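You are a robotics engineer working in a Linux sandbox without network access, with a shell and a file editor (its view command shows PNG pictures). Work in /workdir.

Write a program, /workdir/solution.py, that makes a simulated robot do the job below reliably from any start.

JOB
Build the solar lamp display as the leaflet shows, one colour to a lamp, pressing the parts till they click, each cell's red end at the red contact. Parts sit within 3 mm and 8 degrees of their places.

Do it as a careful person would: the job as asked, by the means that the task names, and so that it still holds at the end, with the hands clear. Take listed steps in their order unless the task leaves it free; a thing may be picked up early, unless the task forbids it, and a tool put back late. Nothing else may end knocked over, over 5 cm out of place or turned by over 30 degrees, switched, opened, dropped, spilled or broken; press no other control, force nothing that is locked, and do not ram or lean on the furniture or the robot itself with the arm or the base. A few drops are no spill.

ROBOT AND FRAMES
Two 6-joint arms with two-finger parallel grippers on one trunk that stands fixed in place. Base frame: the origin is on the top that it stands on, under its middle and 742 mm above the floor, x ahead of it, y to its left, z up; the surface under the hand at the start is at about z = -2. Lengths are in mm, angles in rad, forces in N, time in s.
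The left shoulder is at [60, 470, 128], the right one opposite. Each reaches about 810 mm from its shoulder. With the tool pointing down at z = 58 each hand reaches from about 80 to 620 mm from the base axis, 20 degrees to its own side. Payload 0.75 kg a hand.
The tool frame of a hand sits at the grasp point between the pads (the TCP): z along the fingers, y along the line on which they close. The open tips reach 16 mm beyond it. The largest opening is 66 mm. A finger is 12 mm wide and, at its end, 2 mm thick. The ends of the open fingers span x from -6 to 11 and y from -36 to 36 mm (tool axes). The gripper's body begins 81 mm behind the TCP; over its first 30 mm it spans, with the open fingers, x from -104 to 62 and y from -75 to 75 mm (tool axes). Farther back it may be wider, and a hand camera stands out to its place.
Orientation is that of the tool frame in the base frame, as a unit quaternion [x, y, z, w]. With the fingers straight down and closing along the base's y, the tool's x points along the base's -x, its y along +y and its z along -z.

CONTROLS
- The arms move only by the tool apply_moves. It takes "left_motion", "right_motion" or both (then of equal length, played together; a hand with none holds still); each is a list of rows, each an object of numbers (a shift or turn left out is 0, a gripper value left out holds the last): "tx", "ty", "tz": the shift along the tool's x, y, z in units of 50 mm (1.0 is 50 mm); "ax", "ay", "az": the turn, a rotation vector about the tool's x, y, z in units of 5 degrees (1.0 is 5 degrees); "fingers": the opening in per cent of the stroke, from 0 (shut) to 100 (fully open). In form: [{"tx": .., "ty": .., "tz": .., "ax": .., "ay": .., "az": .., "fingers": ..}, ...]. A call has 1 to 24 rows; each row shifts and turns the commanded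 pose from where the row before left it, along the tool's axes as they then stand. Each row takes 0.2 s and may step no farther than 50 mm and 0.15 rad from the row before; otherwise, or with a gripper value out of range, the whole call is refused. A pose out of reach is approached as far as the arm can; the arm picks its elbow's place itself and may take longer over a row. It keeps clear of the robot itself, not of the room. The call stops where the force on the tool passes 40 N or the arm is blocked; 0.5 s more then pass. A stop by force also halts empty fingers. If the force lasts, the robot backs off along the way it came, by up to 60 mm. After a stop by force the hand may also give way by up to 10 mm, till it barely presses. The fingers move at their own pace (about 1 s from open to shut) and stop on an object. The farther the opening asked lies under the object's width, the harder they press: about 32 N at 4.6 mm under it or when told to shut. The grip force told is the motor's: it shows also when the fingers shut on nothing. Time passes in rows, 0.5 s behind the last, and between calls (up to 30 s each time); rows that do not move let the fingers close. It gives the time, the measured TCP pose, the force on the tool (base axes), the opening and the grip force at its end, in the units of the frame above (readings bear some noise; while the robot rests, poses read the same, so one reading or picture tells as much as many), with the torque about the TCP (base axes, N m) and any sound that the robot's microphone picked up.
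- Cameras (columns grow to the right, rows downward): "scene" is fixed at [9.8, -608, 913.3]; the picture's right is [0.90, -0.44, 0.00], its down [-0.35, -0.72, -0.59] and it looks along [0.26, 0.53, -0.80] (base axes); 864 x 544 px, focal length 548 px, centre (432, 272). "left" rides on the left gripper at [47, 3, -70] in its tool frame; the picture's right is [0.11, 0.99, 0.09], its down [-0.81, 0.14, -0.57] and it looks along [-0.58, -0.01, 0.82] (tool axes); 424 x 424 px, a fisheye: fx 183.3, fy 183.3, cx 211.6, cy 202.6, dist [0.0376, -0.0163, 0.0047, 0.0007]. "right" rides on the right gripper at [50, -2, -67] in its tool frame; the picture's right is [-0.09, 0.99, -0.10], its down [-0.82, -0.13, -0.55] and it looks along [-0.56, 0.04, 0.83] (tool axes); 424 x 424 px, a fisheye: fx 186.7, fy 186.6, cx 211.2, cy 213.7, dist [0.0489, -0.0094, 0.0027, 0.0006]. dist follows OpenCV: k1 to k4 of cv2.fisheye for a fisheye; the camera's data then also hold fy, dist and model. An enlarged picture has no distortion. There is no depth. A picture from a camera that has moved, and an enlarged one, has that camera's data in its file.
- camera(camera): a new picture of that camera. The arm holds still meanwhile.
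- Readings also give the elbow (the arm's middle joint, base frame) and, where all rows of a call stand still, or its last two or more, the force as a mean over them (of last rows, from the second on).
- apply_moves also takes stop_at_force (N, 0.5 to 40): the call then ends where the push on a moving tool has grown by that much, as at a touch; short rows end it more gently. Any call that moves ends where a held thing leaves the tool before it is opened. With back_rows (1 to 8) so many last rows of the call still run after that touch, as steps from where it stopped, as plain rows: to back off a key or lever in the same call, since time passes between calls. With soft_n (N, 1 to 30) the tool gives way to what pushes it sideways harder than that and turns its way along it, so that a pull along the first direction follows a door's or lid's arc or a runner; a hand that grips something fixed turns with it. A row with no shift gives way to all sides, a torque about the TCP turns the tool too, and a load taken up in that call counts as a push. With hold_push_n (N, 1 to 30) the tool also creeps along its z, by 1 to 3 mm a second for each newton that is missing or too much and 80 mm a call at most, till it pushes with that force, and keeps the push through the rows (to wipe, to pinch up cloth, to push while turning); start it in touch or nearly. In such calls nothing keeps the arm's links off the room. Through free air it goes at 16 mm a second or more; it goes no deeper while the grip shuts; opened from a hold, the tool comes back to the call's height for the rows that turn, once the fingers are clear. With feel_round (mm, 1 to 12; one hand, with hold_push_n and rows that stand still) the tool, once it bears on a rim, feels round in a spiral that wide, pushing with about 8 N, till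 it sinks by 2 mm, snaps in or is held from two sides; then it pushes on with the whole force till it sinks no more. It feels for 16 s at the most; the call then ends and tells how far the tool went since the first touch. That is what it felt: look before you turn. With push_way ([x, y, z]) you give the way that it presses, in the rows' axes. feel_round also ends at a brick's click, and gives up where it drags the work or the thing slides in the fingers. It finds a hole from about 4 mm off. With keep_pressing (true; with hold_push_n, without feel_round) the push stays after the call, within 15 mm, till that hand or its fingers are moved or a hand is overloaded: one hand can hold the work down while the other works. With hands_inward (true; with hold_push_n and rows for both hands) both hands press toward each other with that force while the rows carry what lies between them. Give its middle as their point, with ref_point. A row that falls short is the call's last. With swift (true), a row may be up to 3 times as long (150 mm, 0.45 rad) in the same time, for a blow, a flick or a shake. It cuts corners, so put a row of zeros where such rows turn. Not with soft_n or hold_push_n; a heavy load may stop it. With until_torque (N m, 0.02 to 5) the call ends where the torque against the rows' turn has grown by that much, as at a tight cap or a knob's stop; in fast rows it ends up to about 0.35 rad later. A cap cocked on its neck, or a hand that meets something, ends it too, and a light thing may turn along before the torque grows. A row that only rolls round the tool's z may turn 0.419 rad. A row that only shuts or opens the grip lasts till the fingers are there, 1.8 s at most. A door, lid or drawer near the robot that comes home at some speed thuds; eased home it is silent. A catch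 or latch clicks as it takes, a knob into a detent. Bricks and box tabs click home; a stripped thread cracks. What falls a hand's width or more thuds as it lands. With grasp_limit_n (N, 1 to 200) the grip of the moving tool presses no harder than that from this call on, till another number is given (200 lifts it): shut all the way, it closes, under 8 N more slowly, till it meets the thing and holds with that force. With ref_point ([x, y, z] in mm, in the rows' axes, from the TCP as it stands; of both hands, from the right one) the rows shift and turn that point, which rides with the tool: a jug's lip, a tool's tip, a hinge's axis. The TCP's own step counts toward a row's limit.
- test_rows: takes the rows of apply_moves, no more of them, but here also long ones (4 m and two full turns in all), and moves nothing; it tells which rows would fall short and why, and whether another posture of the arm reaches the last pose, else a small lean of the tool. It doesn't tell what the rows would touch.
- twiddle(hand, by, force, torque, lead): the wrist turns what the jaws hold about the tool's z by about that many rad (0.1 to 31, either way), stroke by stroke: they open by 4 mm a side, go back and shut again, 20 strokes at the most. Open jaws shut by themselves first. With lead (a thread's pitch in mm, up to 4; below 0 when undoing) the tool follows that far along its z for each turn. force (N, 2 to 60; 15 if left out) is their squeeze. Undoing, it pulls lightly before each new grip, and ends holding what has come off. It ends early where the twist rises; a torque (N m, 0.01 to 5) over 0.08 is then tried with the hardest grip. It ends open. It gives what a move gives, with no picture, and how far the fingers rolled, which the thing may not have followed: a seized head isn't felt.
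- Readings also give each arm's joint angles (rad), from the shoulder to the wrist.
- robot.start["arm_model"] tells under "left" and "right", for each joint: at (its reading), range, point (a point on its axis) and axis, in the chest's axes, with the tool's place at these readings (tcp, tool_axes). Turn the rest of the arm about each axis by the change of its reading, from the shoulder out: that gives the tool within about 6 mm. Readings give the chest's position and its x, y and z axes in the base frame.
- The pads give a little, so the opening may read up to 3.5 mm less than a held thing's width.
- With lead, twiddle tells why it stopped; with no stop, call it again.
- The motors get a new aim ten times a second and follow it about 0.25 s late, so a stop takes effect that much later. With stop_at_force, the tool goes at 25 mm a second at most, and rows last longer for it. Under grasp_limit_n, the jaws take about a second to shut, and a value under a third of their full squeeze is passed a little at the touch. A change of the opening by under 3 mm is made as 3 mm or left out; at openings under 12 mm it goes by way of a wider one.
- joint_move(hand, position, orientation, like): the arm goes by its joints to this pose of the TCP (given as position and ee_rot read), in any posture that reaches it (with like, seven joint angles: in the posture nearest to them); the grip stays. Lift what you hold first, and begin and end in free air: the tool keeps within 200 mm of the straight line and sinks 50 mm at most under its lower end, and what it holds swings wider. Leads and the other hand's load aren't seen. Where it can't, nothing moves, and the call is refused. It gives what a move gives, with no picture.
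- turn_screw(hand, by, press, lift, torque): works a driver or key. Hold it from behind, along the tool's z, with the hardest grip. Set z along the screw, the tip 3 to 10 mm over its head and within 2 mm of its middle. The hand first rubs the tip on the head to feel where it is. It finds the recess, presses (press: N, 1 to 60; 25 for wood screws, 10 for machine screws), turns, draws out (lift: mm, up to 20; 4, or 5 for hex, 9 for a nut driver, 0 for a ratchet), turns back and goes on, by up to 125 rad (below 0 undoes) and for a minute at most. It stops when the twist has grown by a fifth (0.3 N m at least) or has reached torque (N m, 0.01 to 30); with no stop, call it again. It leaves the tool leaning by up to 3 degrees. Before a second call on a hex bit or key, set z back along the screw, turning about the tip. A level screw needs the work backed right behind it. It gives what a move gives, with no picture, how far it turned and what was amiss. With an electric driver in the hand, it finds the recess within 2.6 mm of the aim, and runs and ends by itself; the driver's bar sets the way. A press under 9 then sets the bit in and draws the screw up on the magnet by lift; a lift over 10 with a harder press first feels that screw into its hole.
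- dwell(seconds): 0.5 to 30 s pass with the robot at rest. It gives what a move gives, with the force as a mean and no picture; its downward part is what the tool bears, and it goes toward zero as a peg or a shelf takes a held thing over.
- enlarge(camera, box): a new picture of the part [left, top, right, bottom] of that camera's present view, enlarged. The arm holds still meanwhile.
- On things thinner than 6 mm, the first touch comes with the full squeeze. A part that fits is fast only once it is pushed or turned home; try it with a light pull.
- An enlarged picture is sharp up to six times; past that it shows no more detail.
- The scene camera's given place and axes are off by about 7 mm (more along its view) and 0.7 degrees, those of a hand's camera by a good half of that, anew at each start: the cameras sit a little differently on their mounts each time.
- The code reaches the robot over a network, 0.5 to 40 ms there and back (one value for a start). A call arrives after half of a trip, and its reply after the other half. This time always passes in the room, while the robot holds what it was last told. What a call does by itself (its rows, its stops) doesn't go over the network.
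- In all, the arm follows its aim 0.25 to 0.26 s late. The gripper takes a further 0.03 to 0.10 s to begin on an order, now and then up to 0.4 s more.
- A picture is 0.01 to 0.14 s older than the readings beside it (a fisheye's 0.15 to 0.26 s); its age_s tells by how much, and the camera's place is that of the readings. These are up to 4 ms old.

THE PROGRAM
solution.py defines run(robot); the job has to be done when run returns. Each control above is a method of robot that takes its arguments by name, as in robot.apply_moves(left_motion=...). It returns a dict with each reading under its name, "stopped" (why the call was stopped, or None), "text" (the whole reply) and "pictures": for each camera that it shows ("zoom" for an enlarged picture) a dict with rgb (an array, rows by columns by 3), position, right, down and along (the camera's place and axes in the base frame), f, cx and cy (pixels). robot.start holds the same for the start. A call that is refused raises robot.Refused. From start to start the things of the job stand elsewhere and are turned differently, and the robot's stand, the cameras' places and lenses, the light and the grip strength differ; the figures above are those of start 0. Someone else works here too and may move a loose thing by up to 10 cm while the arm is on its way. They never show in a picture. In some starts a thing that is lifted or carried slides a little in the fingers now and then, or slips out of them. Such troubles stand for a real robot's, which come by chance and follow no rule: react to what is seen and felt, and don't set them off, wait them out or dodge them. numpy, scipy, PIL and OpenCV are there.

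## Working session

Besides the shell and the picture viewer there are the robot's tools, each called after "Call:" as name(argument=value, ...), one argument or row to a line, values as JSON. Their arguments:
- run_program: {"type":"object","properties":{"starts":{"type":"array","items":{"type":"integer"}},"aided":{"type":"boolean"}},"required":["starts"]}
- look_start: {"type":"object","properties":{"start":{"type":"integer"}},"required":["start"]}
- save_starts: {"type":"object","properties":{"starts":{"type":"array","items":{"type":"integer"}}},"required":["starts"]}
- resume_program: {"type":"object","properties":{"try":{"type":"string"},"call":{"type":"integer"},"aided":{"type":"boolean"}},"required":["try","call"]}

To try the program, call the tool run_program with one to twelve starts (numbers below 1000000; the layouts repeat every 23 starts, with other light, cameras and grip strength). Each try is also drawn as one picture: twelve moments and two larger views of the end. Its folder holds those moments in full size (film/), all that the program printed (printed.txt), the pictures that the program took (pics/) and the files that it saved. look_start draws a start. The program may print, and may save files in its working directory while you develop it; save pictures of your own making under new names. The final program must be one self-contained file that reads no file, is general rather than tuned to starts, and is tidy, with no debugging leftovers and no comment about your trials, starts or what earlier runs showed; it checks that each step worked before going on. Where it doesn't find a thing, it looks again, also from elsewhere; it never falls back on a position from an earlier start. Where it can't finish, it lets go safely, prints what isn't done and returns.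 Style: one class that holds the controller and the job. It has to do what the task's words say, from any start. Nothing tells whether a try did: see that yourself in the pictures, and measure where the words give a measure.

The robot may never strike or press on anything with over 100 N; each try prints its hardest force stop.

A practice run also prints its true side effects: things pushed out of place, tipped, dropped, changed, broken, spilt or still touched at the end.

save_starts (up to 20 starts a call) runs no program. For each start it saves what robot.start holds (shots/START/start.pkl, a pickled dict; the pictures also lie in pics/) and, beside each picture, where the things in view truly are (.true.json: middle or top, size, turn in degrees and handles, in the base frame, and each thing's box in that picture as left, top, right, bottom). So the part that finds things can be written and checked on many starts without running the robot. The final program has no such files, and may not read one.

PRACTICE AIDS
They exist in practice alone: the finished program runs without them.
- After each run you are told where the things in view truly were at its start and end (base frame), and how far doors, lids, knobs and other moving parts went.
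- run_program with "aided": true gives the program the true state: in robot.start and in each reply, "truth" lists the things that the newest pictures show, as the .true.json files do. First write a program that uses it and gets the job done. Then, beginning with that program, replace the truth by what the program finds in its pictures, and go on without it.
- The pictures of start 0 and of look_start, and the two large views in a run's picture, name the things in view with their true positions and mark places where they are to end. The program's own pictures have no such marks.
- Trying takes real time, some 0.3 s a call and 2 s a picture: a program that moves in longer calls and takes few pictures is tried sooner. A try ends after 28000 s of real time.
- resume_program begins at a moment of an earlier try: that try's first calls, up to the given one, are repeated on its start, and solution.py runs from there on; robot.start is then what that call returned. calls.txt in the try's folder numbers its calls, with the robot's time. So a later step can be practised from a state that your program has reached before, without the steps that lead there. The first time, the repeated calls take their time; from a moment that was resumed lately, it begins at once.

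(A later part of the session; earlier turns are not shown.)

```bash
cd /workdir && cat src/10_geometry.py src/20_shapes.py src/30_catalogue.py src/35_arm.py
```

```text
"""Builds the solar lamp display with two arms.

Every thing on the table has a small solid model. Its pose is found by laying the model's
edges on the edges of a picture. Lengths are in mm, angles in rad, poses are 4 x 4 matrices.
"""
import contextlib
import itertools
from types import SimpleNamespace as Record

import cv2
import numpy as np
from scipy import ndimage
from scipy.optimize import least_squares
from scipy.spatial import ConvexHull
from scipy.spatial.transform import Rotation

DEG = np.pi / 180
X, Y, Z = np.eye(3)


# ---------------------------------------------------------------- poses

def turn(vector):
    pose = np.eye(4)
    pose[:3, :3] = cv2.Rodrigues(np.asarray(vector, float))[0]
    return pose


def shift(vector):
    pose = np.eye(4)
    pose[:3, 3] = vector
    return pose


def inverse(pose):
    result = np.eye(4)
    result[:3, :3] = pose[:3, :3].T
    result[:3, 3] = -pose[:3, :3].T @ pose[:3, 3]
    return result


def carry(pose, points):
    return np.asarray(points, float) @ pose[:3, :3].T + pose[:3, 3]


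def turn_of(pose):
    return Rotation.from_matrix(pose[:3, :3]).as_rotvec()


def turn_about(point, vector):
    return shift(point) @ turn(vector) @ shift(-np.asarray(point))


def length(vectors):
    return np.linalg.norm(vectors, axis=-1)


def unit(vectors):
    return vectors / (length(vectors)[..., None] + 1e-12)


def swing(start, end):
    """The shortest turn from one direction to another, as a rotation vector."""
    axis = np.cross(start, end)
    return unit(axis) * np.arctan2(length(axis), np.dot(start, end))


def heading(vector):
    return np.arctan2(vector[1], vector[0])


def level(pose, height):
    """The pose set upright at this height."""
    return shift([pose[0, 3], pose[1, 3], height]) @ turn(heading(pose[:, 0]) * Z)


def wrap(angle, period=2 * np.pi):
    return (angle + period / 2) % period - period / 2


# ---------------------------------------------------------------- solid models
# A shape is a list of convex solids and a list of edge samples. Each sample has a point, a
# tangent, the normals of the two faces that meet there, and a weight for the case that both
# faces are seen.

def shape_of(points, tangents, faces_a, faces_b, crease, corners=None, colour=None):
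    vectors = np.stack(np.broadcast_arrays(points, tangents, faces_a, faces_b)[1:], 1)
    solids = []
    if corners is not None:
        planes = np.unique(ConvexHull(corners).equations.round(4), axis=0)
        solids.append(Record(corners=corners, planes=planes, colour=colour))
    return Record(points=points, vectors=vectors, crease=np.full(len(points), crease, float),
                  solids=solids)


def union(*shapes):
    return Record(points=np.concatenate([s.points for s in shapes]),
                  vectors=np.concatenate([s.vectors for s in shapes]),
                  crease=np.concatenate([s.crease for s in shapes]),
                  solids=[solid for s in shapes for solid in s.solids])


def moved_solids(shape, pose, scale=1.0):
    solids = []
    for solid in shape.solids:
        normals = solid.planes[:, :3] @ pose[:3, :3].T
        offsets = solid.planes[:, 3] * scale - normals @ pose[:3, 3]
        solids.append(Record(corners=carry(pose, solid.corners * scale),
                             planes=np.c_[normals, offsets], colour=solid.colour))
    return solids


def moved(shape, pose, scale=1.0):
    return Record(points=carry(pose, shape.points * scale), vectors=shape.vectors @ pose[:3, :3].T,
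                  crease=shape.crease, solids=moved_solids(shape, pose, scale))


def corners_of(shape):
    return np.concatenate([solid.corners for solid in shape.solids])


def top_of(shape, pose):
    return carry(pose, corners_of(shape))[:, 2].max()


def middle_of(shape):
    return (shape.points.min(0) + shape.points.max(0)) / 2


def spokes(count, phase=0.0):
    angles = (np.arange(count) + phase) * 2 * np.pi / count
    return np.c_[np.cos(angles), np.sin(angles), np.zeros(count)]


def line(start, end, face_a=Z, face_b=None, crease=1.0):
    start, end = np.asarray(start, float), np.asarray(end, float)
    count = int(np.clip(length(end - start), 1, 150))
    points = start + np.outer((np.arange(count) + 0.5) / count, end - start)
    return shape_of(points, unit(end - start), face_a, face_a if face_b is None else face_b, crease)


def ring(radius, centre, face=Z):
    """A circle drawn on a level face."""
    out = spokes(int(6 * radius))
    return shape_of(centre + radius * out, np.cross(Z, out), face, face, 1.0)


def rectangle(xs, ys, z):
    """A rectangle drawn on a level face."""
    loop = [(xs[0], ys[0], z), (xs[1], ys[0], z), (xs[1], ys[1], z), (xs[0], ys[1], z)]
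    return union(*(line(loop[i - 1], loop[i]) for i in range(4)))


def solid_only(corners, colour):
    return shape_of(np.zeros((0, 3)), X, X, X, 0, np.asarray(corners, float), colour)


def block(xs, ys, zs, colour, crease=0.5, top=None):
    """A box. With other x and y spans for its top, it tapers."""
    bits = np.array(list(itertools.product((0, 1), repeat=3)))
    spans = ((xs, ys), top or (xs, ys))
    corners = np.array([(spans[k][0][i], spans[k][1][j], zs[k]) for i, j, k in bits], float)

    def normal(axis, side):
        a, b, c, d = corners[bits[:, axis] == side]
        across = unit(np.cross(d - a, c - b))
        return across * np.sign(across @ (a - corners.mean(0)))

    pieces = [solid_only(corners, colour)]
    for i, j in itertools.combinations(range(8), 2):
        faces = [normal(axis, bits[i, axis]) for axis in np.flatnonzero(bits[i] == bits[j])]
        if len(faces) == 2:
            pieces.append(line(corners[i], corners[j], *faces, crease))
    return union(*pieces)


def turned(profile, colour, crease=0.4):
    """A convex solid of revolution about z, from (radius, height) pairs going up."""
    profile = np.array(profile, float)
    steps = unit(np.diff(profile, axis=0))
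    faces = np.vstack([(0, -1), np.c_[steps[:, 1], -steps[:, 0]], (0, 1)])

    def swept(pair, out):
        return pair[0] * out + pair[1] * Z

    pieces = [solid_only(np.concatenate([swept(p, spokes(20)) for p in profile]), colour)]
    for pair, below, above in zip(profile, faces, faces[1:]):
        out = spokes(max(int(6 * pair[0]), 6))
        pieces.append(shape_of(swept(pair, out), np.cross(Z, out), swept(below, out),
                               swept(above, out), crease * (below @ above < 0.8)))
    out, before, after = spokes(72), spokes(72, -0.5), spokes(72, 0.5)
    for low, high, step, face in zip(profile, profile[1:], steps, faces[1:]):
        count = max(int(length(high - low)), 1)
        for share in (np.arange(count) + 0.5) / count:
            pieces.append(shape_of(swept(low + share * (high - low), out), swept(step, out),
                                   swept(face, before), swept(face, after), 0))
    return union(*pieces)


def behind(solid, points, eye, margin):
    """Which points the solid, grown by the margin, hides from the eye."""
    centre = solid.corners.mean(0)
    sight = unit(points - eye)
    near = length(np.cross(sight, centre - eye)) < length(solid.corners - centre).max() + 2 * margin
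    hidden = np.zeros(len(points), bool)
    if near.any():
        outside = points[near] @ solid.planes[:, :3].T + solid.planes[:, 3] - margin
        closing = (points[near] - eye) @ solid.planes[:, :3].T
        crossing = outside / np.where(np.abs(closing) < 1e-9, 1e-9, closing)
        enter = np.where(closing > -1e-9, crossing, 0).max(1).clip(0)
        leave = np.where(closing > -1e-9, 1, crossing).min(1)
        hidden[near] = enter < leave
    return hidden


def visible_edges(shape, eye, screens=()):
    """Points, tangents and weights of the edges that the eye sees."""
    facing = np.einsum('nij,nj->ni', shape.vectors[:, 1:], eye - shape.points) > 0
    weights = np.where(facing[:, 0] != facing[:, 1], 1.0, facing[:, 0] * shape.crease)
    keep = weights > 0
    points, tangents, weights = shape.points[keep], shape.vectors[keep, 0], weights[keep]
    for solids, margin in ((shape.solids, -0.15), (screens, 1.0)):
        for solid in solids:
            weights[behind(solid, points, eye, margin)] *= 0.4 * (solid.colour == 'glass')
    keep = weights > 0.1
    return points[keep], tangents[keep], weights[keep]


# ---------------------------------------------------------------- the things of the job
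# Sizes are nominal; their common scale is measured on the stand. A part's z axis points up in
# the built lamp, but a cell's points to its red end.

COLOURS = ('orange', 'white', 'black')
STEPS = ('spike', 'tube', 'lens', 'head', 'cell', 'lid')
STAND_TOP = 58
HOLES = (-125, -35, 55)
SLOT = 135
RACK_TOP = 8
STRIPE_PITCH = 4.25
SPINS = {'head': range(0, 180, 20), 'lid': range(0, 90, 18), 'sign': range(0, 180, 20)}
HUES = (('orange',), ('black', 'dark'), ('white', 'glass'), ('green', 'red'), ('yellow',))
TUBE_LENGTHS = {'orange': 64, 'white': 82, 'black': 100}
GLASSES = {'orange': [(14, 20), (25, 52), (25, 58)],
           'white': [(14, 20), (23, 25.6), (28, 40), (26.5, 50), (25, 58)],
           'black': [(22, 20), (25, 23.7), (25, 58)]}


def part_shape(kind, colour):
    if kind == 'spike':
        return union(turned([(1.5, 0), (7.45, 20), (7.45, 50)], colour), turned([(11, 50), (11, 56)], colour),
                     turned([(8, 56), (8, 77), (5.9, 80)], colour))
    if kind == 'tube':
        top = TUBE_LENGTHS[colour]
        return union(turned([(11, 0), (11, top - 14)], colour), ring(9.5, 0 * Z, -Z),
                     turned([(8.95, top - 14), (8.95, top - 2.2), (7.3, top)], colour))
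    if kind == 'lens':
        return union(turned([(14.1, 0), (14.1, 20)], 'dark' if colour == 'black' else colour),
                     turned(GLASSES[colour], 'glass', 1), ring(22, 58 * Z))
    if kind == 'head':
        return union(turned([(20, 0), (21.6, 2), (21.6, 7)], colour), turned([(28, 7), (28, 13.1)], colour),
                     turned([(24.6, 13.1), (24.6, 16), (22.8, 17)], colour),
                     block((15, 18.8), (-5, 5), (17, 29), 'red'), block((-18.8, -15), (-5, 5), (17, 29), None),
                     *(block((-3.8, 3.8), ys, (17, 21.3), colour) for ys in ((7.4, 10.1), (-10.1, -7.4))))
    if kind == 'cell':
        return union(turned([(6.2, 0), (7, 0.8), (7, 19.1)], 'green', 1),
                     turned([(7, 19.1), (7, 26.2), (6.2, 27)], 'red'), turned([(3, 27), (3, 28)], None))
    if kind == 'lid':
        return union(turned([(28.5, 0), (28.5, 21), (26.5, 23)], colour), rectangle((-17, 17), (-17, 17), 23.3),
                     solid_only(list(itertools.product((-17, 17), (-17, 17), (23, 23.3))), None))
    return union(block((-7.8, 7.8), (-2, 2), (0, 52), 'yellow'), block((-30, 30), (-2, 2), (52, 90), 'yellow'))


def hold_at(height, width, reach, lean, cost=0.0, leans=range(-145, 146, 10), across=0 * Z, aside=0, final=True,
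            run_up=0):
    """A way to hold a part.

    The pads close at this height, on its axis or aside of it, and their tips go past that point by the reach.
    Leans are the angles in degrees between tool and axis; lean is the best. Only a final hold can seat the part.
    The hand comes from above, or with a run-up along its fingers.
    """
    return Record(point=np.array([aside, 0, height]), width=width, reach=reach, lean=lean, cost=cost, leans=leans,
                  across=turn(across), final=final, run_up=run_up)


# Holds near an end of the sign's board, which leave its middle to the other hand.
OFFERS = [hold_at(72, 4, 5, 55, 0, range(15, 76, 10), aside=21), hold_at(72, 4, 5, -65, 1, range(-75, -24, 10), aside=-21)]


def fitting_of(kind, colour):
    """How a part is handled.

    level: its height over the stand's foot when it is home; depth: how far it goes in; crown: how far above its
    level fingertips can press on it; folds: how many of its turned positions are alike; tilts: how many degrees it
    may be from upright when loose, and how likely that is; rests: the tilts at which it may be put down.
    """
    tube = TUBE_LENGTHS.get(colour, 0)
    head = STAND_TOP + tube + 43
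    if kind == 'spike':
        return dict(level=STAND_TOP - 50, depth=50, crown=80, folds=24, tilts={83: 1, 95: 1, 0: 0.7}, rests=(83,),
                    holds=[hold_at(68, 16, 6, -55), hold_at(38, 15, 4, -75, 3, final=False)])
    if kind == 'tube':
        return dict(level=STAND_TOP + 6, depth=24, crown=tube, folds=24, tilts={90: 1, 0: 1, 180: 0.7}, rests=(90,),
                    holds=[hold_at(36, 22, 6, -50), hold_at(tube - 22, 22, 6, -50, 0.7), hold_at(18, 22, 5, -50, 1.5)])
    if kind == 'lens':
        height, width, lying = {'orange': (53, 50, 78), 'white': (41, 56, 71), 'black': (48, 50, 90)}[colour]
        return dict(level=STAND_TOP + tube - 8, depth=14, crown=49, folds=24, tilts={0: 1, 180: 0.7, lying: 0.9},
                    rests=(0, lying), holds=[hold_at(height, width, 6, -25)])
    if kind == 'head':
        return dict(level=head, depth=7, crown=17, folds=1, tilts={0: 1, 180: 0.6}, rests=(0, 180),
                    holds=[hold_at(10, 56, 3.5, -25)])
    if kind == 'cell':
        leans = [*range(-140, -39, 10), *range(40, 141, 10)]
        return dict(level=head + 24, depth=13, crown=7, folds=24, tilts={90: 1, 0: 0.7, 180: 0.7}, rests=(90,),
                    holds=[*(hold_at(14 + off, 14, 3, 90, abs(off) / 3, leans) for off in (0, -6, 6)),
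                           hold_at(14, 28, 3.5, 0, 3, (0,), 90 * DEG * X, final=False)])
    if kind == 'lid':
        return dict(level=head + 13, depth=15, crown=23, folds=2, tilts={0: 1, 180: 0.6, 90: 0.6}, rests=(0, 180),
                    holds=[hold_at(12, 57, 6, -25)])
    return dict(level=STAND_TOP - 30, depth=30, crown=90, folds=2, tilts={0: 1, 90: 0.9}, rests=(90,),
                holds=[hold_at(72, 4, 6, -35, 0, range(-85, 86, 10)),
                       *(hold_at(80, 4, 5, -35, 1, range(-85, 86, 10), aside=off) for off in (-20, 20)),
                       hold_at(76, 60, 6, -35, 2, range(-75, 76, 10), 90 * DEG * Z),
                       hold_at(40.5, 15.6, 4, -70, 5, range(-83, -47, 5), 90 * DEG * Z, run_up=16)])


def resting(part, tilt, angle, place):
    """The pose of a part that lies at this tilt and heading, with its middle over the place."""
    pose = turn(angle * Z) @ turn(tilt * DEG * Y) @ turn(90 * DEG * Z * (part.kind == 'sign'))
    below = np.r_[carry(pose, middle_of(part.shape))[:2], carry(pose, corners_of(part.shape))[:, 2].min()]
    return shift(place - below) @ pose


def stand_shape():
    return union(block((-180, 180), (-55, 55), (0, 56.4), 'wood'),
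                 block((-178.3, 178.3), (-53.8, 53.8), (56.4, STAND_TOP), 'green'),
                 *(ring(8, x * X + STAND_TOP * Z) for x in HOLES),
                 rectangle((SLOT - 8.6, SLOT + 8.6), (-2.7, 2.7), STAND_TOP))


def rack_shape():
    rows = (-39, 21, 81)
    return union(block((-89.5, 89.5), (-112, 112), (0, RACK_TOP), 'wood'),
                 block((-29.2, 10.5), (-68.8, 110.7), (RACK_TOP, 61.6), 'wood'),
                 block((-4.4, 55.2), (-110.8, -84.7), (RACK_TOP, 35.4), 'wood'),
                 *(ring(8.4, np.array([-9.3, y, 61.6])) for y in rows),
                 *(moved(turned([(6.8, RACK_TOP), (6.8, 22.6)], 'wood'), shift([59.3, y, 0])) for y in rows))


SHEET = turn(-90 * DEG * Z) @ turn(57.5 * DEG * X)
PLAN_MIDDLE, PLAN_SCALE = np.array([103, 45, 0]), 0.5217


def leaflet_shape():
    """The leaning sheet with the frames of its panels and of its plan of the display."""
    plan = moved(rectangle((-180, 180), (-55, 55), 0), shift(PLAN_MIDDLE), PLAN_SCALE)
    sheet = union(block((-215.7, 215.7), (0, 307.7), (-1, 0), 'white'), plan,
                  rectangle((-206.5, 206.5), (6.3, 275.5), 0),
                  *(line((-206, y, 0), (206, y, 0)) for y in (95.5, 185.6)),
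                  *(line((x, 95 if x else 6, 0), (x, 275, 0)) for x in (-103.6, 0, 103.6)))
    return union(moved(sheet, SHEET), solid_only(list(itertools.product((5, 200), (-216, 216), (-1, 0))), 'white'))


# ---------------------------------------------------------------- the arm and its hand

SHOULDER = np.array([60, 470, 128.0])
UPPER_ARM, FOREARM, HAND = np.array([59.55, 0, 300]), 300, 199.75
JOINTS = ((0 * Z, Z), (0 * Z, Y), (UPPER_ARM, Y), (FOREARM * Z, Z), (0 * Z, Y), (HAND * Z, Z))
LOWEST, HIGHEST = np.array([[-2.6, -1.5, 0.4, -2.95, 0.3, -2.97], [2.6, 1.15, 3.0, 2.95, 2.12, 2.97]])
STIFFNESS = np.array([250, 275, 220, 45, 90, 20]) * 1e3
FRICTION = np.array([6, 4.6, 4.4, 2.8, 2.5, 5.5]) * 1e-3
WIDEST = 66
LIFT = 50
DETOUR = 5
SPIN_STEPS = np.array([turn(step * 15 * DEG * Z) for step in range(24)])
TIP = np.array([3.7, 0, 16.2])
# Cross sections of a finger: height along the tool, span in x, span in y beyond half the gap.
FINGER = ((16.2, (-1.4, 8.8), (0, 0.9)), (-32.6, (-19.1, 18.4), (4.9, 22.9)),
          (-45.6, (-23.8, 29), (6.25, 28)), (-60, (-29, 36), (4, 28)))


def robot_solids():
    """The fixed parts of the robot that stand on the table."""
    base = union(block((-210, 105), (-107, 107), (-8, 2), None), turned([(70, 0), (70, 90), (45, 200)], None))
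    return union(turned([(60, 0), (60, 45), (40, 110)], None),
                 moved(turned([(25, 0), (25, 400)], None), turn(-16 * DEG * Y)),
                 *(moved(base, shift(SHOULDER * (1, side, 0))) for side in (1, -1))).solids


def link_frames(shoulder, postures):
    """The poses of the six links; the last is the tool's."""
    frame, frames = shift(shoulder), []
    for (offset, axis), angles in zip(JOINTS, np.moveaxis(postures, -1, 0)):
        cross = np.zeros((4, 4))
        cross[:3, :3] = np.cross(np.eye(3), axis)
        frame = frame @ (shift(offset) + np.multiply.outer(np.sin(angles), cross)
                         + np.multiply.outer(1 - np.cos(angles), cross @ cross))
        frames.append(frame)
    return frames


def postures_for(shoulder, poses):
    """The joint angles that put the tool at the poses; a pose out of reach gives a straight arm."""
    x, y, z = np.moveaxis(poses[..., :3, 3] - HAND * poses[..., :3, 2] - shoulder, -1, 0)
    span, upper, crank = np.sqrt(x * x + y * y + z * z), length(UPPER_ARM), heading(UPPER_ARM[[2, 0]])

    def corner(a, b, opposite):
        return np.arccos(np.clip((a * a + b * b - opposite * opposite) / (2 * a * b), -1, 1))

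    postures = np.zeros(span.shape + (6,))
    postures[..., 0] = np.arctan2(y, x)
    postures[..., 1] = np.arccos(z / span) - corner(upper, span, FOREARM) - crank
    postures[..., 2] = np.pi - corner(upper, FOREARM, span) + crank
    wrist = link_frames(shoulder, postures)[2][..., :3, :3].swapaxes(-1, -2) @ poses[..., :3, :3]
    postures[..., 3] = np.arctan2(wrist[..., 1, 2], wrist[..., 0, 2])
    postures[..., 4] = np.arccos(wrist[..., 2, 2].clip(-1, 1))
    postures[..., 5] = np.arctan2(wrist[..., 2, 1], -wrist[..., 2, 0])
    return postures


def strain(postures):
    """A cost that grows near the joints' limits and is infinite beyond them."""
    slack = np.minimum(postures - LOWEST, HIGHEST - postures) / (0.3, 0.3, 0.6, 0.5, 0.4, 0.2)
    return np.where(slack.min(-1) < 0, np.inf, (np.maximum(1 - slack, 0) ** 2).sum(-1))


def bending(frames, place, force):
    """How far a force at this place turns the soft joints."""
    torques = [(np.cross(place - frame[..., :3, 3], force) * (frame[..., :3, :3] @ axis)).sum(-1)
               for frame, (_, axis) in zip(frames, JOINTS)]
    return np.stack(torques, -1) / STIFFNESS


def lead(postures, ways):
    """How far the command has to lie ahead of joints that turn these ways, for weight and friction."""
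    frames = link_frames(0 * Z, postures)
    elbow, wrist, hand = frames[2][..., :3, 3], frames[3][..., :3, 3], (frames[5] @ (-10, 0, -95, 1))[..., :3]
    sag = (bending(frames, elbow, -10 * Z) * (np.arange(6) < 2) + bending(frames, wrist, -3.3 * Z)
           + bending(frames, hand, -4.7 * Z))
    return (FRICTION + 0.4 * np.abs(sag)) * ways - sag


def finger_sections(gap, heights):
    """The four corners of both fingers at each height, in the tool frame."""
    known = np.array([[(x, y + gap / 2, z) for x in xs for y in ys] for z, xs, ys in FINGER[::-1]])
    corners = np.apply_along_axis(lambda values: np.interp(heights, known[:, 0, 2], values), 0, known)
    return np.array([corners, corners * (1, -1, 1)])


def finger_outline(gap):
    """The edges of the fingers that their own camera sees against the background."""
    return union(*(line(start, end, X) for tip, middle, base in finger_sections(gap, [s[0] for s in FINGER[:3]])
                   for start, end in ((tip[0], tip[2]), (tip[3], middle[3]), (tip[0], base[0]))))


def hand_balls(gap):
    """Balls that cover the hand: centre in the tool frame, radius and the clearance wished for."""
    corners = finger_sections(gap, [16, 9, 0, -12, -28, -45, -60]).reshape(-1, 3)
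    fingers = np.c_[corners, np.zeros(len(corners)), np.interp(corners[:, 2], (-45, 16), (18, 4))]
    rail = [(0, y, -93, 27, 18) for y in (-56, -28, 0, 28, 56)]
    camera = [(53, 0, -79, 16, 16), (40, 0, -105, 20, 16)]
    bracket = [(x, 0, -123, 27, 18) for x in (-40, -66, -92)]
    wrist = [(0, 0, z, 36, 20) for z in (-125, -160, -200)]
    return np.vstack([fingers, rail, camera, bracket, wrist])


def hull_of(corners, pose=np.eye(4), rounded=False):
    """An obstacle: the box, or the cylinder along z, that holds the corners of a thing at this pose."""
    low, high = np.min(corners, 0), np.max(corners, 0)
    return Record(frame=inverse(pose @ shift((low + high) / 2)), half=(high - low) / 2, rounded=rounded)


def arm_hulls(shoulder, posture, gap):
    """A forearm and its hand as obstacles."""
    frames, sections = link_frames(shoulder, posture), finger_sections(gap, [16.2, 6, -8, -30, -60])
    return [hull_of([(-35, -35, 0), (35, 35, FOREARM)], frames[2], True),
            *(hull_of(sections[:, i:i + 2].reshape(-1, 3), frames[5]) for i in range(4)),
            *(hull_of([ball[:3] - ball[3], ball[:3] + ball[3]], frames[5], True) for ball in hand_balls(gap) if ball[3])]


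def barred_hulls():
    """The room round the robot's fixed parts that its controller keeps the commanded hand out of."""
    pillars = [(55, 60, np.eye(4)), (22, 900, shift(35 * X) @ turn(-19 * DEG * Y))]
    for foot in SHOULDER * ((1, 1, 0), (1, -1, 0)):
        pillars += [(radius, height, shift(foot + (x, y, 0))) for x, y, radius, height
                    in ((38, 25, 74, 86), (38, -25, 74, 86), (-14, 0, 111, 86), (0, 0, 52, 165))]
    return [hull_of([(-radius, -radius, -50), (radius, radius, height)], pose, True) for radius, height, pose in pillars]


def distance_to(hull, points):
    local = np.abs(carry(hull.frame, points))
    if hull.rounded:
        local[..., 0], local[..., 1] = np.hypot(local[..., 0], local[..., 1]), 0
    beyond = local - hull.half
    return length(np.maximum(beyond, 0)) + np.minimum(beyond.max(-1), 0)


def room_for(shoulder, postures, balls, hulls):
    """For each posture the least clearance of arm and hand, as a share of that wished for."""
    frames = link_frames(shoulder, postures)
    elbow, wrist = frames[2][:, None, :3, 3], frames[3][:, None, :3, 3]
    hand = balls[:, :3] @ frames[5][:, :3, :3].swapaxes(1, 2) + frames[5][:, None, :3, 3]
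    centres = np.hstack([hand, elbow + np.linspace(0.2, 0.85, 4)[:, None] * (wrist - elbow)])
    radii, wishes = np.vstack([balls[:, 3:], [(35, 30)] * 4]).T
    room = np.full(centres.shape[:2], 5.0)
    outer = np.flatnonzero(radii < 30)
    for start, end in ((shoulder, elbow), (elbow, elbow + 0.75 * (wrist - elbow))):
        offsets, link = centres[:, outer] - start, end - start
        share = (offsets * link).sum(-1) / length(link) ** 2
        apart = length(share.clip(0, 1)[..., None] * link - offsets) - 28 - radii[outer]
        room[:, outer] = np.minimum(room[:, outer], apart / 10)
    middles = centres.mean(0)
    reach = length(centres - middles).max(0) + radii + 3 * wishes
    for hull in hulls:
        near = distance_to(hull, middles) < reach
        room[:, near] = np.minimum(room[:, near], (distance_to(hull, centres[:, near]) - radii[near]) / wishes[near])
    return room.min(1)


def paced(shoulder, corners, stride, keep=False):
    """Postures on from the first corner, with the hand moving a stride at most between them."""
    fine = np.linspace(corners[:-1], corners[1:], 9)
    poses = link_frames(shoulder, fine)[5]
    change = np.diff(poses, axis=0)
    turning = np.maximum(length(length(change[..., :3, :3])) / np.sqrt(2), np.abs(fine[1] - fine[0]).max(-1))
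    efforts = 8 * np.maximum(length(change[..., :3, 3]), 320 * turning).max(0) / stride + 1e-6
    marks = np.r_[0, np.cumsum(np.ceil(efforts) if keep else efforts)]
    stops = np.linspace(0, marks[-1], int(np.ceil(marks[-1])) + 1)[1:]
    return np.array([np.interp(stops, marks, joint) for joint in corners.T]).T


def raised(posture, rise, span):
    """The posture with the wrist higher up, and drawn in to within a span of the shoulder."""
    if not rise:
        return posture
    wrist = link_frames(0 * Z, posture)[3][:3, 3]
    height = min(wrist[2] + rise, span - 100)
    out = np.clip(length(wrist[:2]), 230, np.sqrt(span ** 2 - height ** 2))
    shoulder, elbow = postures_for(0 * Z, shift([out, 0, height + HAND]))[1:3]
    pitch = posture[4] + (posture[1] + posture[2] - shoulder - elbow) * np.cos(posture[3])
    return np.array([posture[0], shoulder, elbow, posture[3], np.clip(pitch, 0.5, 1.6), posture[5]])
```

```bash
cd /workdir && cat src/40_vision.py src/45_colours.py src/47_parts.py
```

```text
# ---------------------------------------------------------------- pictures

DIRECTIONS = 12


def view_of(picture):
    axes = np.array([picture['right'], picture['down'], picture['along']], float).T
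    pose = shift(picture['position'])
    pose[:3, :3] = Rotation.from_matrix(axes).as_matrix()
    fisheye = picture.get('model') == 'fisheye'
    rgb = np.asarray(picture['rgb'])
    return Record(rgb=rgb, pose=pose, focal=np.array([picture['f'], picture.get('fy', picture['f'])]),
                  centre=np.array([picture['cx'], picture['cy']]) - 0.5,
                  bend=np.r_[picture['dist'][::-1], 1] if fisheye else None,
                  usable=np.ones(rgb.shape[:2], bool), edges=None, colours=None)


def project(view, points):
    local = (np.asarray(points, float) - view.pose[:3, 3]) @ view.pose[:3, :3]
    if view.bend is None:
        return local[..., :2] / np.maximum(local[..., 2:], 1) * view.focal + view.centre
    radius = np.hypot(local[..., 0], local[..., 1]) + 1e-9
    angle = np.minimum(np.arctan2(radius, local[..., 2]), 1.6)
    stretch = angle * np.polyval(view.bend, angle ** 2) / radius
    return local[..., :2] * stretch[..., None] * view.focal + view.centre


def sight_lines(view, pixels):
    flat = (np.asarray(pixels, float) - view.centre) / view.focal
    depth = np.ones(flat.shape[:-1])
    if view.bend is not None:
        angle = radius = length(flat) + 1e-9
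        for _ in range(8):
            angle = radius / np.polyval(view.bend, angle ** 2)
        depth = radius / np.tan(angle)
    return unit(np.concatenate([flat, depth[..., None]], -1)) @ view.pose[:3, :3].T


def on_level(view, pixels, height):
    """The points at the given height that the pixels show."""
    sight, eye = sight_lines(view, pixels), view.pose[:3, 3]
    return eye + sight * ((height - eye[2]) / np.minimum(sight[..., 2:], -1e-3))


def box_for(camera, points):
    """The box of a fisheye's picture whose enlargement just shows the points."""
    local = carry(inverse(camera.pose), points)
    flat = (local[:, :2] / np.maximum(local[:, 2:], 1)).clip(-1.6, 1.6)
    middle, half = (flat.min(0) + flat.max(0)) / 2, np.ptp(flat, axis=0).max() / 2
    wanted = np.arctan(np.clip(middle + max(half, 0.12) * np.array([[-1], [1]]), -1.7, 1.7))
    box = camera.centre + 0.85 * wanted * camera.focal
    for _ in range(10):
        sight = sight_lines(camera, list(itertools.product(*np.linspace(*box, 7).T))) @ camera.pose[:3, :3]
        angles = np.arctan2(sight[:, :2], sight[:, 2:])
        box += 0.5 * (wanted - [angles.min(0), angles.max(0)]) * camera.focal
    return (box + 0.5).clip(0, camera.usable.shape[::-1]).ravel().tolist()


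def lookup(image, pixels):
    """The image's values at the pixels, zero outside it."""
    columns, rows = np.moveaxis(np.rint(pixels).astype(int), -1, 0)
    inside = (columns >= 0) & (columns < image.shape[1]) & (rows >= 0) & (rows < image.shape[0])
    return image[rows * inside, columns * inside] * inside


def paint(image, pixels, value):
    """Fills the convex hull of the pixels."""
    hull = cv2.convexHull(np.rint(np.clip(pixels, -4000, 4000) * 8).astype(np.int32))
    cv2.fillConvexPoly(image, hull, value, shift=3)


def grown(mask, reach):
    size = 2 * int(reach) + 1
    return cv2.dilate(mask.astype(np.uint8), cv2.getStructuringElement(cv2.MORPH_ELLIPSE, (size, size))) > 0


def edges_of(view):
    """The picture's edge points, and for each pixel and direction the nearest of them."""
    if view.edges is not None:
        return view.edges
    image = cv2.GaussianBlur(view.rgb.astype(np.float32), (0, 0), 1.0 if view.bend is None else 0.7)
    dx, dy = (cv2.Scharr(image, -1, *order, scale=1 / 32) for order in ((1, 0), (0, 1)))
    xx, yy, xy = (dx * dx).mean(2), (dy * dy).mean(2), (dx * dy).mean(2)
    strength = np.sqrt((xx + yy + np.hypot(xx - yy, 2 * xy)) / 2)
    floor = max(2.5 * np.median(strength[view.usable]), 0.9) if view.usable.any() else np.inf
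    rows, columns = np.nonzero((strength > floor) & view.usable)
    sine, cosine = (cv2.GaussianBlur(part, (0, 0), 1.0)[rows, columns] for part in (2 * xy, xx - yy))
    angle = np.arctan2(sine, cosine) / 2
    normal = np.c_[np.cos(angle), np.sin(angle)]
    here = strength[rows, columns]
    ahead, back = (ndimage.map_coordinates(strength, [rows + s * normal[:, 1], columns + s * normal[:, 0]],
                                           order=1, mode='nearest') for s in (1, -1))
    ridge = (here > ahead) & (here >= back)
    chains = np.zeros(strength.shape, np.uint8)
    chains[rows[ridge], columns[ridge]] = 1
    chain = cv2.connectedComponents(chains)[1][rows, columns]
    ridge &= np.bincount(chain, minlength=1)[chain] >= 6
    offset = (ahead - back) / (2 * np.maximum(2 * here - ahead - back, 1e-6))
    places = np.c_[columns, rows] + offset[:, None] * normal
    nearest = np.empty((DIRECTIONS,) + strength.shape, np.int32)
    for way in range(DIRECTIONS):
        chosen = np.flatnonzero(ridge & (np.abs(wrap(angle - way * np.pi / DIRECTIONS, np.pi)) < 21 * DEG))
        blank = np.ones(strength.shape, np.uint8)
        blank[rows[chosen], columns[chosen]] = 0
        labels = cv2.distanceTransformWithLabels(blank, cv2.DIST_L2, 5, labelType=cv2.DIST_LABEL_PIXEL)[1]
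        nearest[way] = np.r_[-1, chosen][labels.clip(0, len(chosen))]
    clearness = here / (here + floor)
    view.edges = Record(places=np.vstack([places, (-1e4, -1e4)]), clearness=np.r_[clearness, 0],
                        nearest=nearest)
    return view.edges


def leeway(turns, shifts, axes=np.eye(4)):
    """How far a pose may be off: typical turns about and shifts along the given axes."""
    return np.kron(np.eye(2), axes[:3, :3]) * np.r_[np.broadcast_to(turns, 3), np.broadcast_to(shifts, 3)]


def edge_samples(shape, pose, view, screens, most):
    """The shape's visible edges at this pose, evenly spread over the picture."""
    placed = moved(shape, pose)
    points, tangents, weights = visible_edges(placed, view.pose[:3, 3], screens)
    pixels = project(view, points)
    order = np.flatnonzero(lookup(view.usable, pixels))
    order = order[np.argsort(-weights[order], kind='stable')]
    order = order[np.sort(np.unique(pixels[order] // 2 @ (1, 1e4), return_index=True)[1])]
    order = order[np.linspace(0, len(order) - 1, min(most, len(order))).astype(int)]
    return points[order], tangents[order], weights[order]


def match_edges(view, samples, pivot, twists):
    """For each twist of the samples about the pivot: where they lie and the nearest edges."""
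    points, tangents, weights = samples
    turns = Rotation.from_rotvec(twists[:, :3]).as_matrix().transpose(0, 2, 1)
    arms = (points - pivot) @ turns
    places = arms + (pivot + twists[:, 3:])[:, None]
    pixels = project(view, places)
    along = unit(project(view, places + 0.1 * tangents @ turns) - pixels)
    normals = along[..., ::-1] * (1, -1)
    ways = np.rint(np.arctan2(normals[..., 1], normals[..., 0]) * DIRECTIONS / np.pi).astype(int) % DIRECTIONS
    edges = edges_of(view)
    cells = np.rint(pixels).astype(int).clip(0, np.array(view.usable.shape[::-1]) - 1)
    found = edges.nearest[ways, cells[..., 1], cells[..., 0]]
    gaps = edges.places[found] - pixels
    across = (gaps * normals).sum(-1)
    aside = np.maximum(np.abs((gaps * along).sum(-1)) - 1, 0)
    return Record(arms=arms, places=places, pixels=pixels, normals=normals, across=across,
                  distance=np.hypot(across, aside), weights=weights * edges.clearness[found])


def fit(shape, views, pose, spread, screens=(), guesses=600):
    """Lays the shape's edges on those of the views, near the pose and within its leeway.

    Gives the pose, the share of the edges that was found (score), the number of samples in
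    view, and the information matrix of a twist about the pivot.
    """
    pivot = carry(pose, middle_of(shape))

    def pose_at(step):
        twist = spread @ step
        return shift(twist[3:]) @ turn_about(pivot, twist[:3]) @ pose

    def sampled(step, most):
        back = pose @ inverse(pose_at(step))
        sets = [edge_samples(shape, pose_at(step), view, screens, most) for view in views]
        return [(view, (carry(back, p), t @ back[:3, :3].T, w))
                for view, (p, t, w) in zip(views, sets) if len(p) > 3]

    def scores(sets, steps, reach):
        matches = [match_edges(view, samples, pivot, steps @ spread.T) for view, samples in sets]
        found = sum((m.weights * np.exp(-0.5 * (m.distance / reach) ** 2)).sum(1) for m in matches)
        return found / sum(samples[2].sum() for _, samples in sets)

    def best(sets, steps, reach, count):
        merit = scores(sets, steps, reach) - 0.004 * (steps ** 2).sum(1)
        return steps[np.argsort(-merit)[:count]]

    def improved(sets, steps, reach):
        information, pull = 0, 0
        for view, samples in sets:
            m = match_edges(view, samples, pivot, steps @ spread.T)
            slope = np.stack([((project(view, m.places + 0.1 * axis) - m.pixels) * m.normals).sum(-1) * 10
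                              for axis in np.eye(3)], -1)
            rows = np.concatenate([np.cross(m.arms, slope), slope], -1)
            trust = m.weights / (1 + (m.distance / reach) ** 2) ** 2 / reach ** 2 * min(1, 60 / len(samples[0]))
            weighted = (rows * trust[..., None]).transpose(0, 2, 1)
            information = information + weighted @ rows
            pull = pull + weighted @ m.across[..., None]
        change = np.linalg.solve(spread.T @ information @ spread + np.eye(6), spread.T @ pull - steps[..., None])
        return steps + change[..., 0], information

    failed = Record(pose=pose, score=0.0, count=0, pivot=pivot, information=np.zeros((6, 6)), surprise=0.0)
    sets = sampled(np.zeros(6), 140)
    if not sets:
        return failed
    steps = np.random.default_rng(0).normal(size=(guesses, 6)) * np.linspace(0, 1.6, guesses)[:, None] ** 0.5
    scatter = max(np.median(length(match_edges(view, samples, pivot, steps[-30:] @ spread.T).pixels.std(0)))
                  for view, samples in sets)
    reach = max(scatter / 5, 2.0)
    steps = best(sets, steps, reach, max(guesses // 25, 4))
    for reach in np.geomspace(1.5 * reach, 1.5, 7):
        steps = improved(sets, steps, reach)[0]
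    steps = best(sets, steps, 1.5, 1)
    for reaches in ((3, 2, 1.5), (1.5, 1, 1)):
        sets = sampled(steps[0], 500)
        if not sets:
            return failed
        for reach in reaches:
            steps, information = improved(sets, steps, reach)
    return Record(pose=pose_at(steps[0]), score=scores(sets, steps, 1.2)[0], surprise=length(steps[0]),
                  count=sum(len(samples[0]) for _, samples in sets),
                  pivot=pivot + (spread @ steps[0])[3:], information=information[0])


# ---------------------------------------------------------------- colours

def shades_of(view):
    """How red, how blue and how light the pixels are, as logarithms. The grey fingers are the yardstick."""
    image = np.log(cv2.GaussianBlur(view.rgb.astype(np.float32), (0, 0), 0.9) + 6) - view.grey
    red, green, blue = np.moveaxis(image, -1, 0)
    return red - green, blue - green, (red + green + blue) / 3


def colours_of(view):
    """For each colour of the job, the pixels that may have it."""
    if view.colours is not None:
        return view.colours
    warm, cool, light = shades_of(view)
    bluish = (cool - warm > 0.11) & (cool > -0.12) & (warm < -0.04) & (light > 0.4)
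    tint, level = (np.median(x[bluish]) for x in (cool - warm, light)) if bluish.mean() > 0.1 else (0.25, 1.0)
    light, tint = light - level, (cool - warm) / tint
    plain = (cool > -0.18) & (warm < 0.15) & (cool - warm > -0.22)
    grey = plain & (tint < 0.5)
    view.colours = {
        'orange': (warm > 0.38) & (cool < -0.3 * warm),
        'red': (warm > 0.4) & (cool > -0.4 * warm) | (warm > 0.8),
        'green': (warm < -0.15) & (cool < -0.17),
        'yellow': (warm > -0.12) & (cool < -0.35 - 2 * np.maximum(warm, 0)),
        'wood': (warm > 0.06) & (warm < 0.38) & (cool < -0.2),
        'white': grey & (light > -0.35),
        'black': grey & (light < -0.15) | plain & (light < -0.7),
        'dark': plain & (light < -0.7),
        'glass': plain & (light > 0.1) & (tint < 0.75),
        'table': bluish & ~grey}
    return view.colours


def patches(mask, least=1):
    """The pixels of the mask's connected patches, the largest first."""
    labels = cv2.connectedComponents(cv2.morphologyEx(mask.astype(np.uint8), cv2.MORPH_OPEN, np.ones((3, 3))))[1]
    sizes = np.bincount(labels.ravel())
    return [np.argwhere(labels == label)[:, ::-1] for label in np.argsort(-sizes) if label and sizes[label] >= least]


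def lie_of(places):
    """The middle of places on a level, and the heading and length of their long side."""
    middle, sides, angle = cv2.minAreaRect(places[:, :2].astype(np.float32))
    return np.r_[middle, places[0, 2]], (angle + 90 * (sides[1] > sides[0])) * DEG, max(sides)


def table_top(view):
    """The pixels well within the table's outline."""
    outline = np.zeros(view.usable.shape, np.uint8)
    pieces = patches(colours_of(view)['table'] & view.usable, 800)
    if pieces:
        paint(outline, np.vstack(pieces), 1)
    return ~grown(outline == 0, 5)


def covered(view, solids):
    """The pixels that show these solids."""
    image = np.zeros(view.usable.shape, np.uint8)
    for solid in solids:
        points = solid.corners
        if len(points) <= 8:
            points = np.linspace(points[:, None], points[None], 12).reshape(-1, 3)
        ahead = unit(points - view.pose[:3, 3]) @ view.pose[:3, 2] > 0.15
        if ahead.any():
            paint(image, project(view, points[ahead]), 1)
    return image > 0




# ---------------------------------------------------------------- parts in pictures

def likeness(view, shape, pose, screens):
    """How well the shape's picture has the colours that it should have. Hidden or clear spots count half."""
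    eye, inner = view.pose[:3, 3], carry(pose, (corners_of(shape) + middle_of(shape)) / 2)
    seen = view.usable & ~covered(view, [solid for solid in screens if behind(solid, inner, eye, 0).any()])
    free, hits = np.ones(seen.shape, bool), {}
    for solid in sorted(moved_solids(shape, pose), key=lambda solid: length(solid.corners.mean(0) - eye)):
        pixels = covered(view, [solid]) & free
        free &= ~pixels
        if solid.colour:
            shown = np.where(seen[pixels], colours_of(view)[solid.colour][pixels], 0.5)
            shown = shown.clip(0.5 * (solid.colour == 'glass'))
            hits[solid.colour] = np.r_[hits.get(solid.colour, np.full(100, 0.5)), shown]
    return np.prod([shown.mean() for shown in hits.values()]) ** (1 / len(hits))


def right_way_round(kind, view, pose, scale):
    """Turns a head by its red contact, and a lid by the stripes on its panel, which run along its y axis."""
    warm, _, light = shades_of(view)
    if kind == 'head':
        contact = np.array(list(itertools.product([17], (-3, 0, 3), (21, 24, 27)))) * scale
        options = [pose, pose @ turn(np.pi * Z)]
        return max(options, key=lambda each: lookup(warm, project(view, carry(each, contact))).mean())
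    if kind == 'lid':
        grid = np.stack(np.broadcast_arrays(*np.ogrid[-15:15:120j, -13:13:40j], 23.3), -1)
        ripple = np.hanning(len(grid)) * np.cos(2 * np.pi * grid[:, 0, 0] / STRIPE_PITCH)
        options = [pose, pose @ turn(np.pi / 2 * Z)]
        first, second = (ripple @ lookup(light, project(view, carry(each, grid * scale))).mean(1) for each in options)
        return options[int(second > 2 * abs(first) + 0.1)]
    return pose
```

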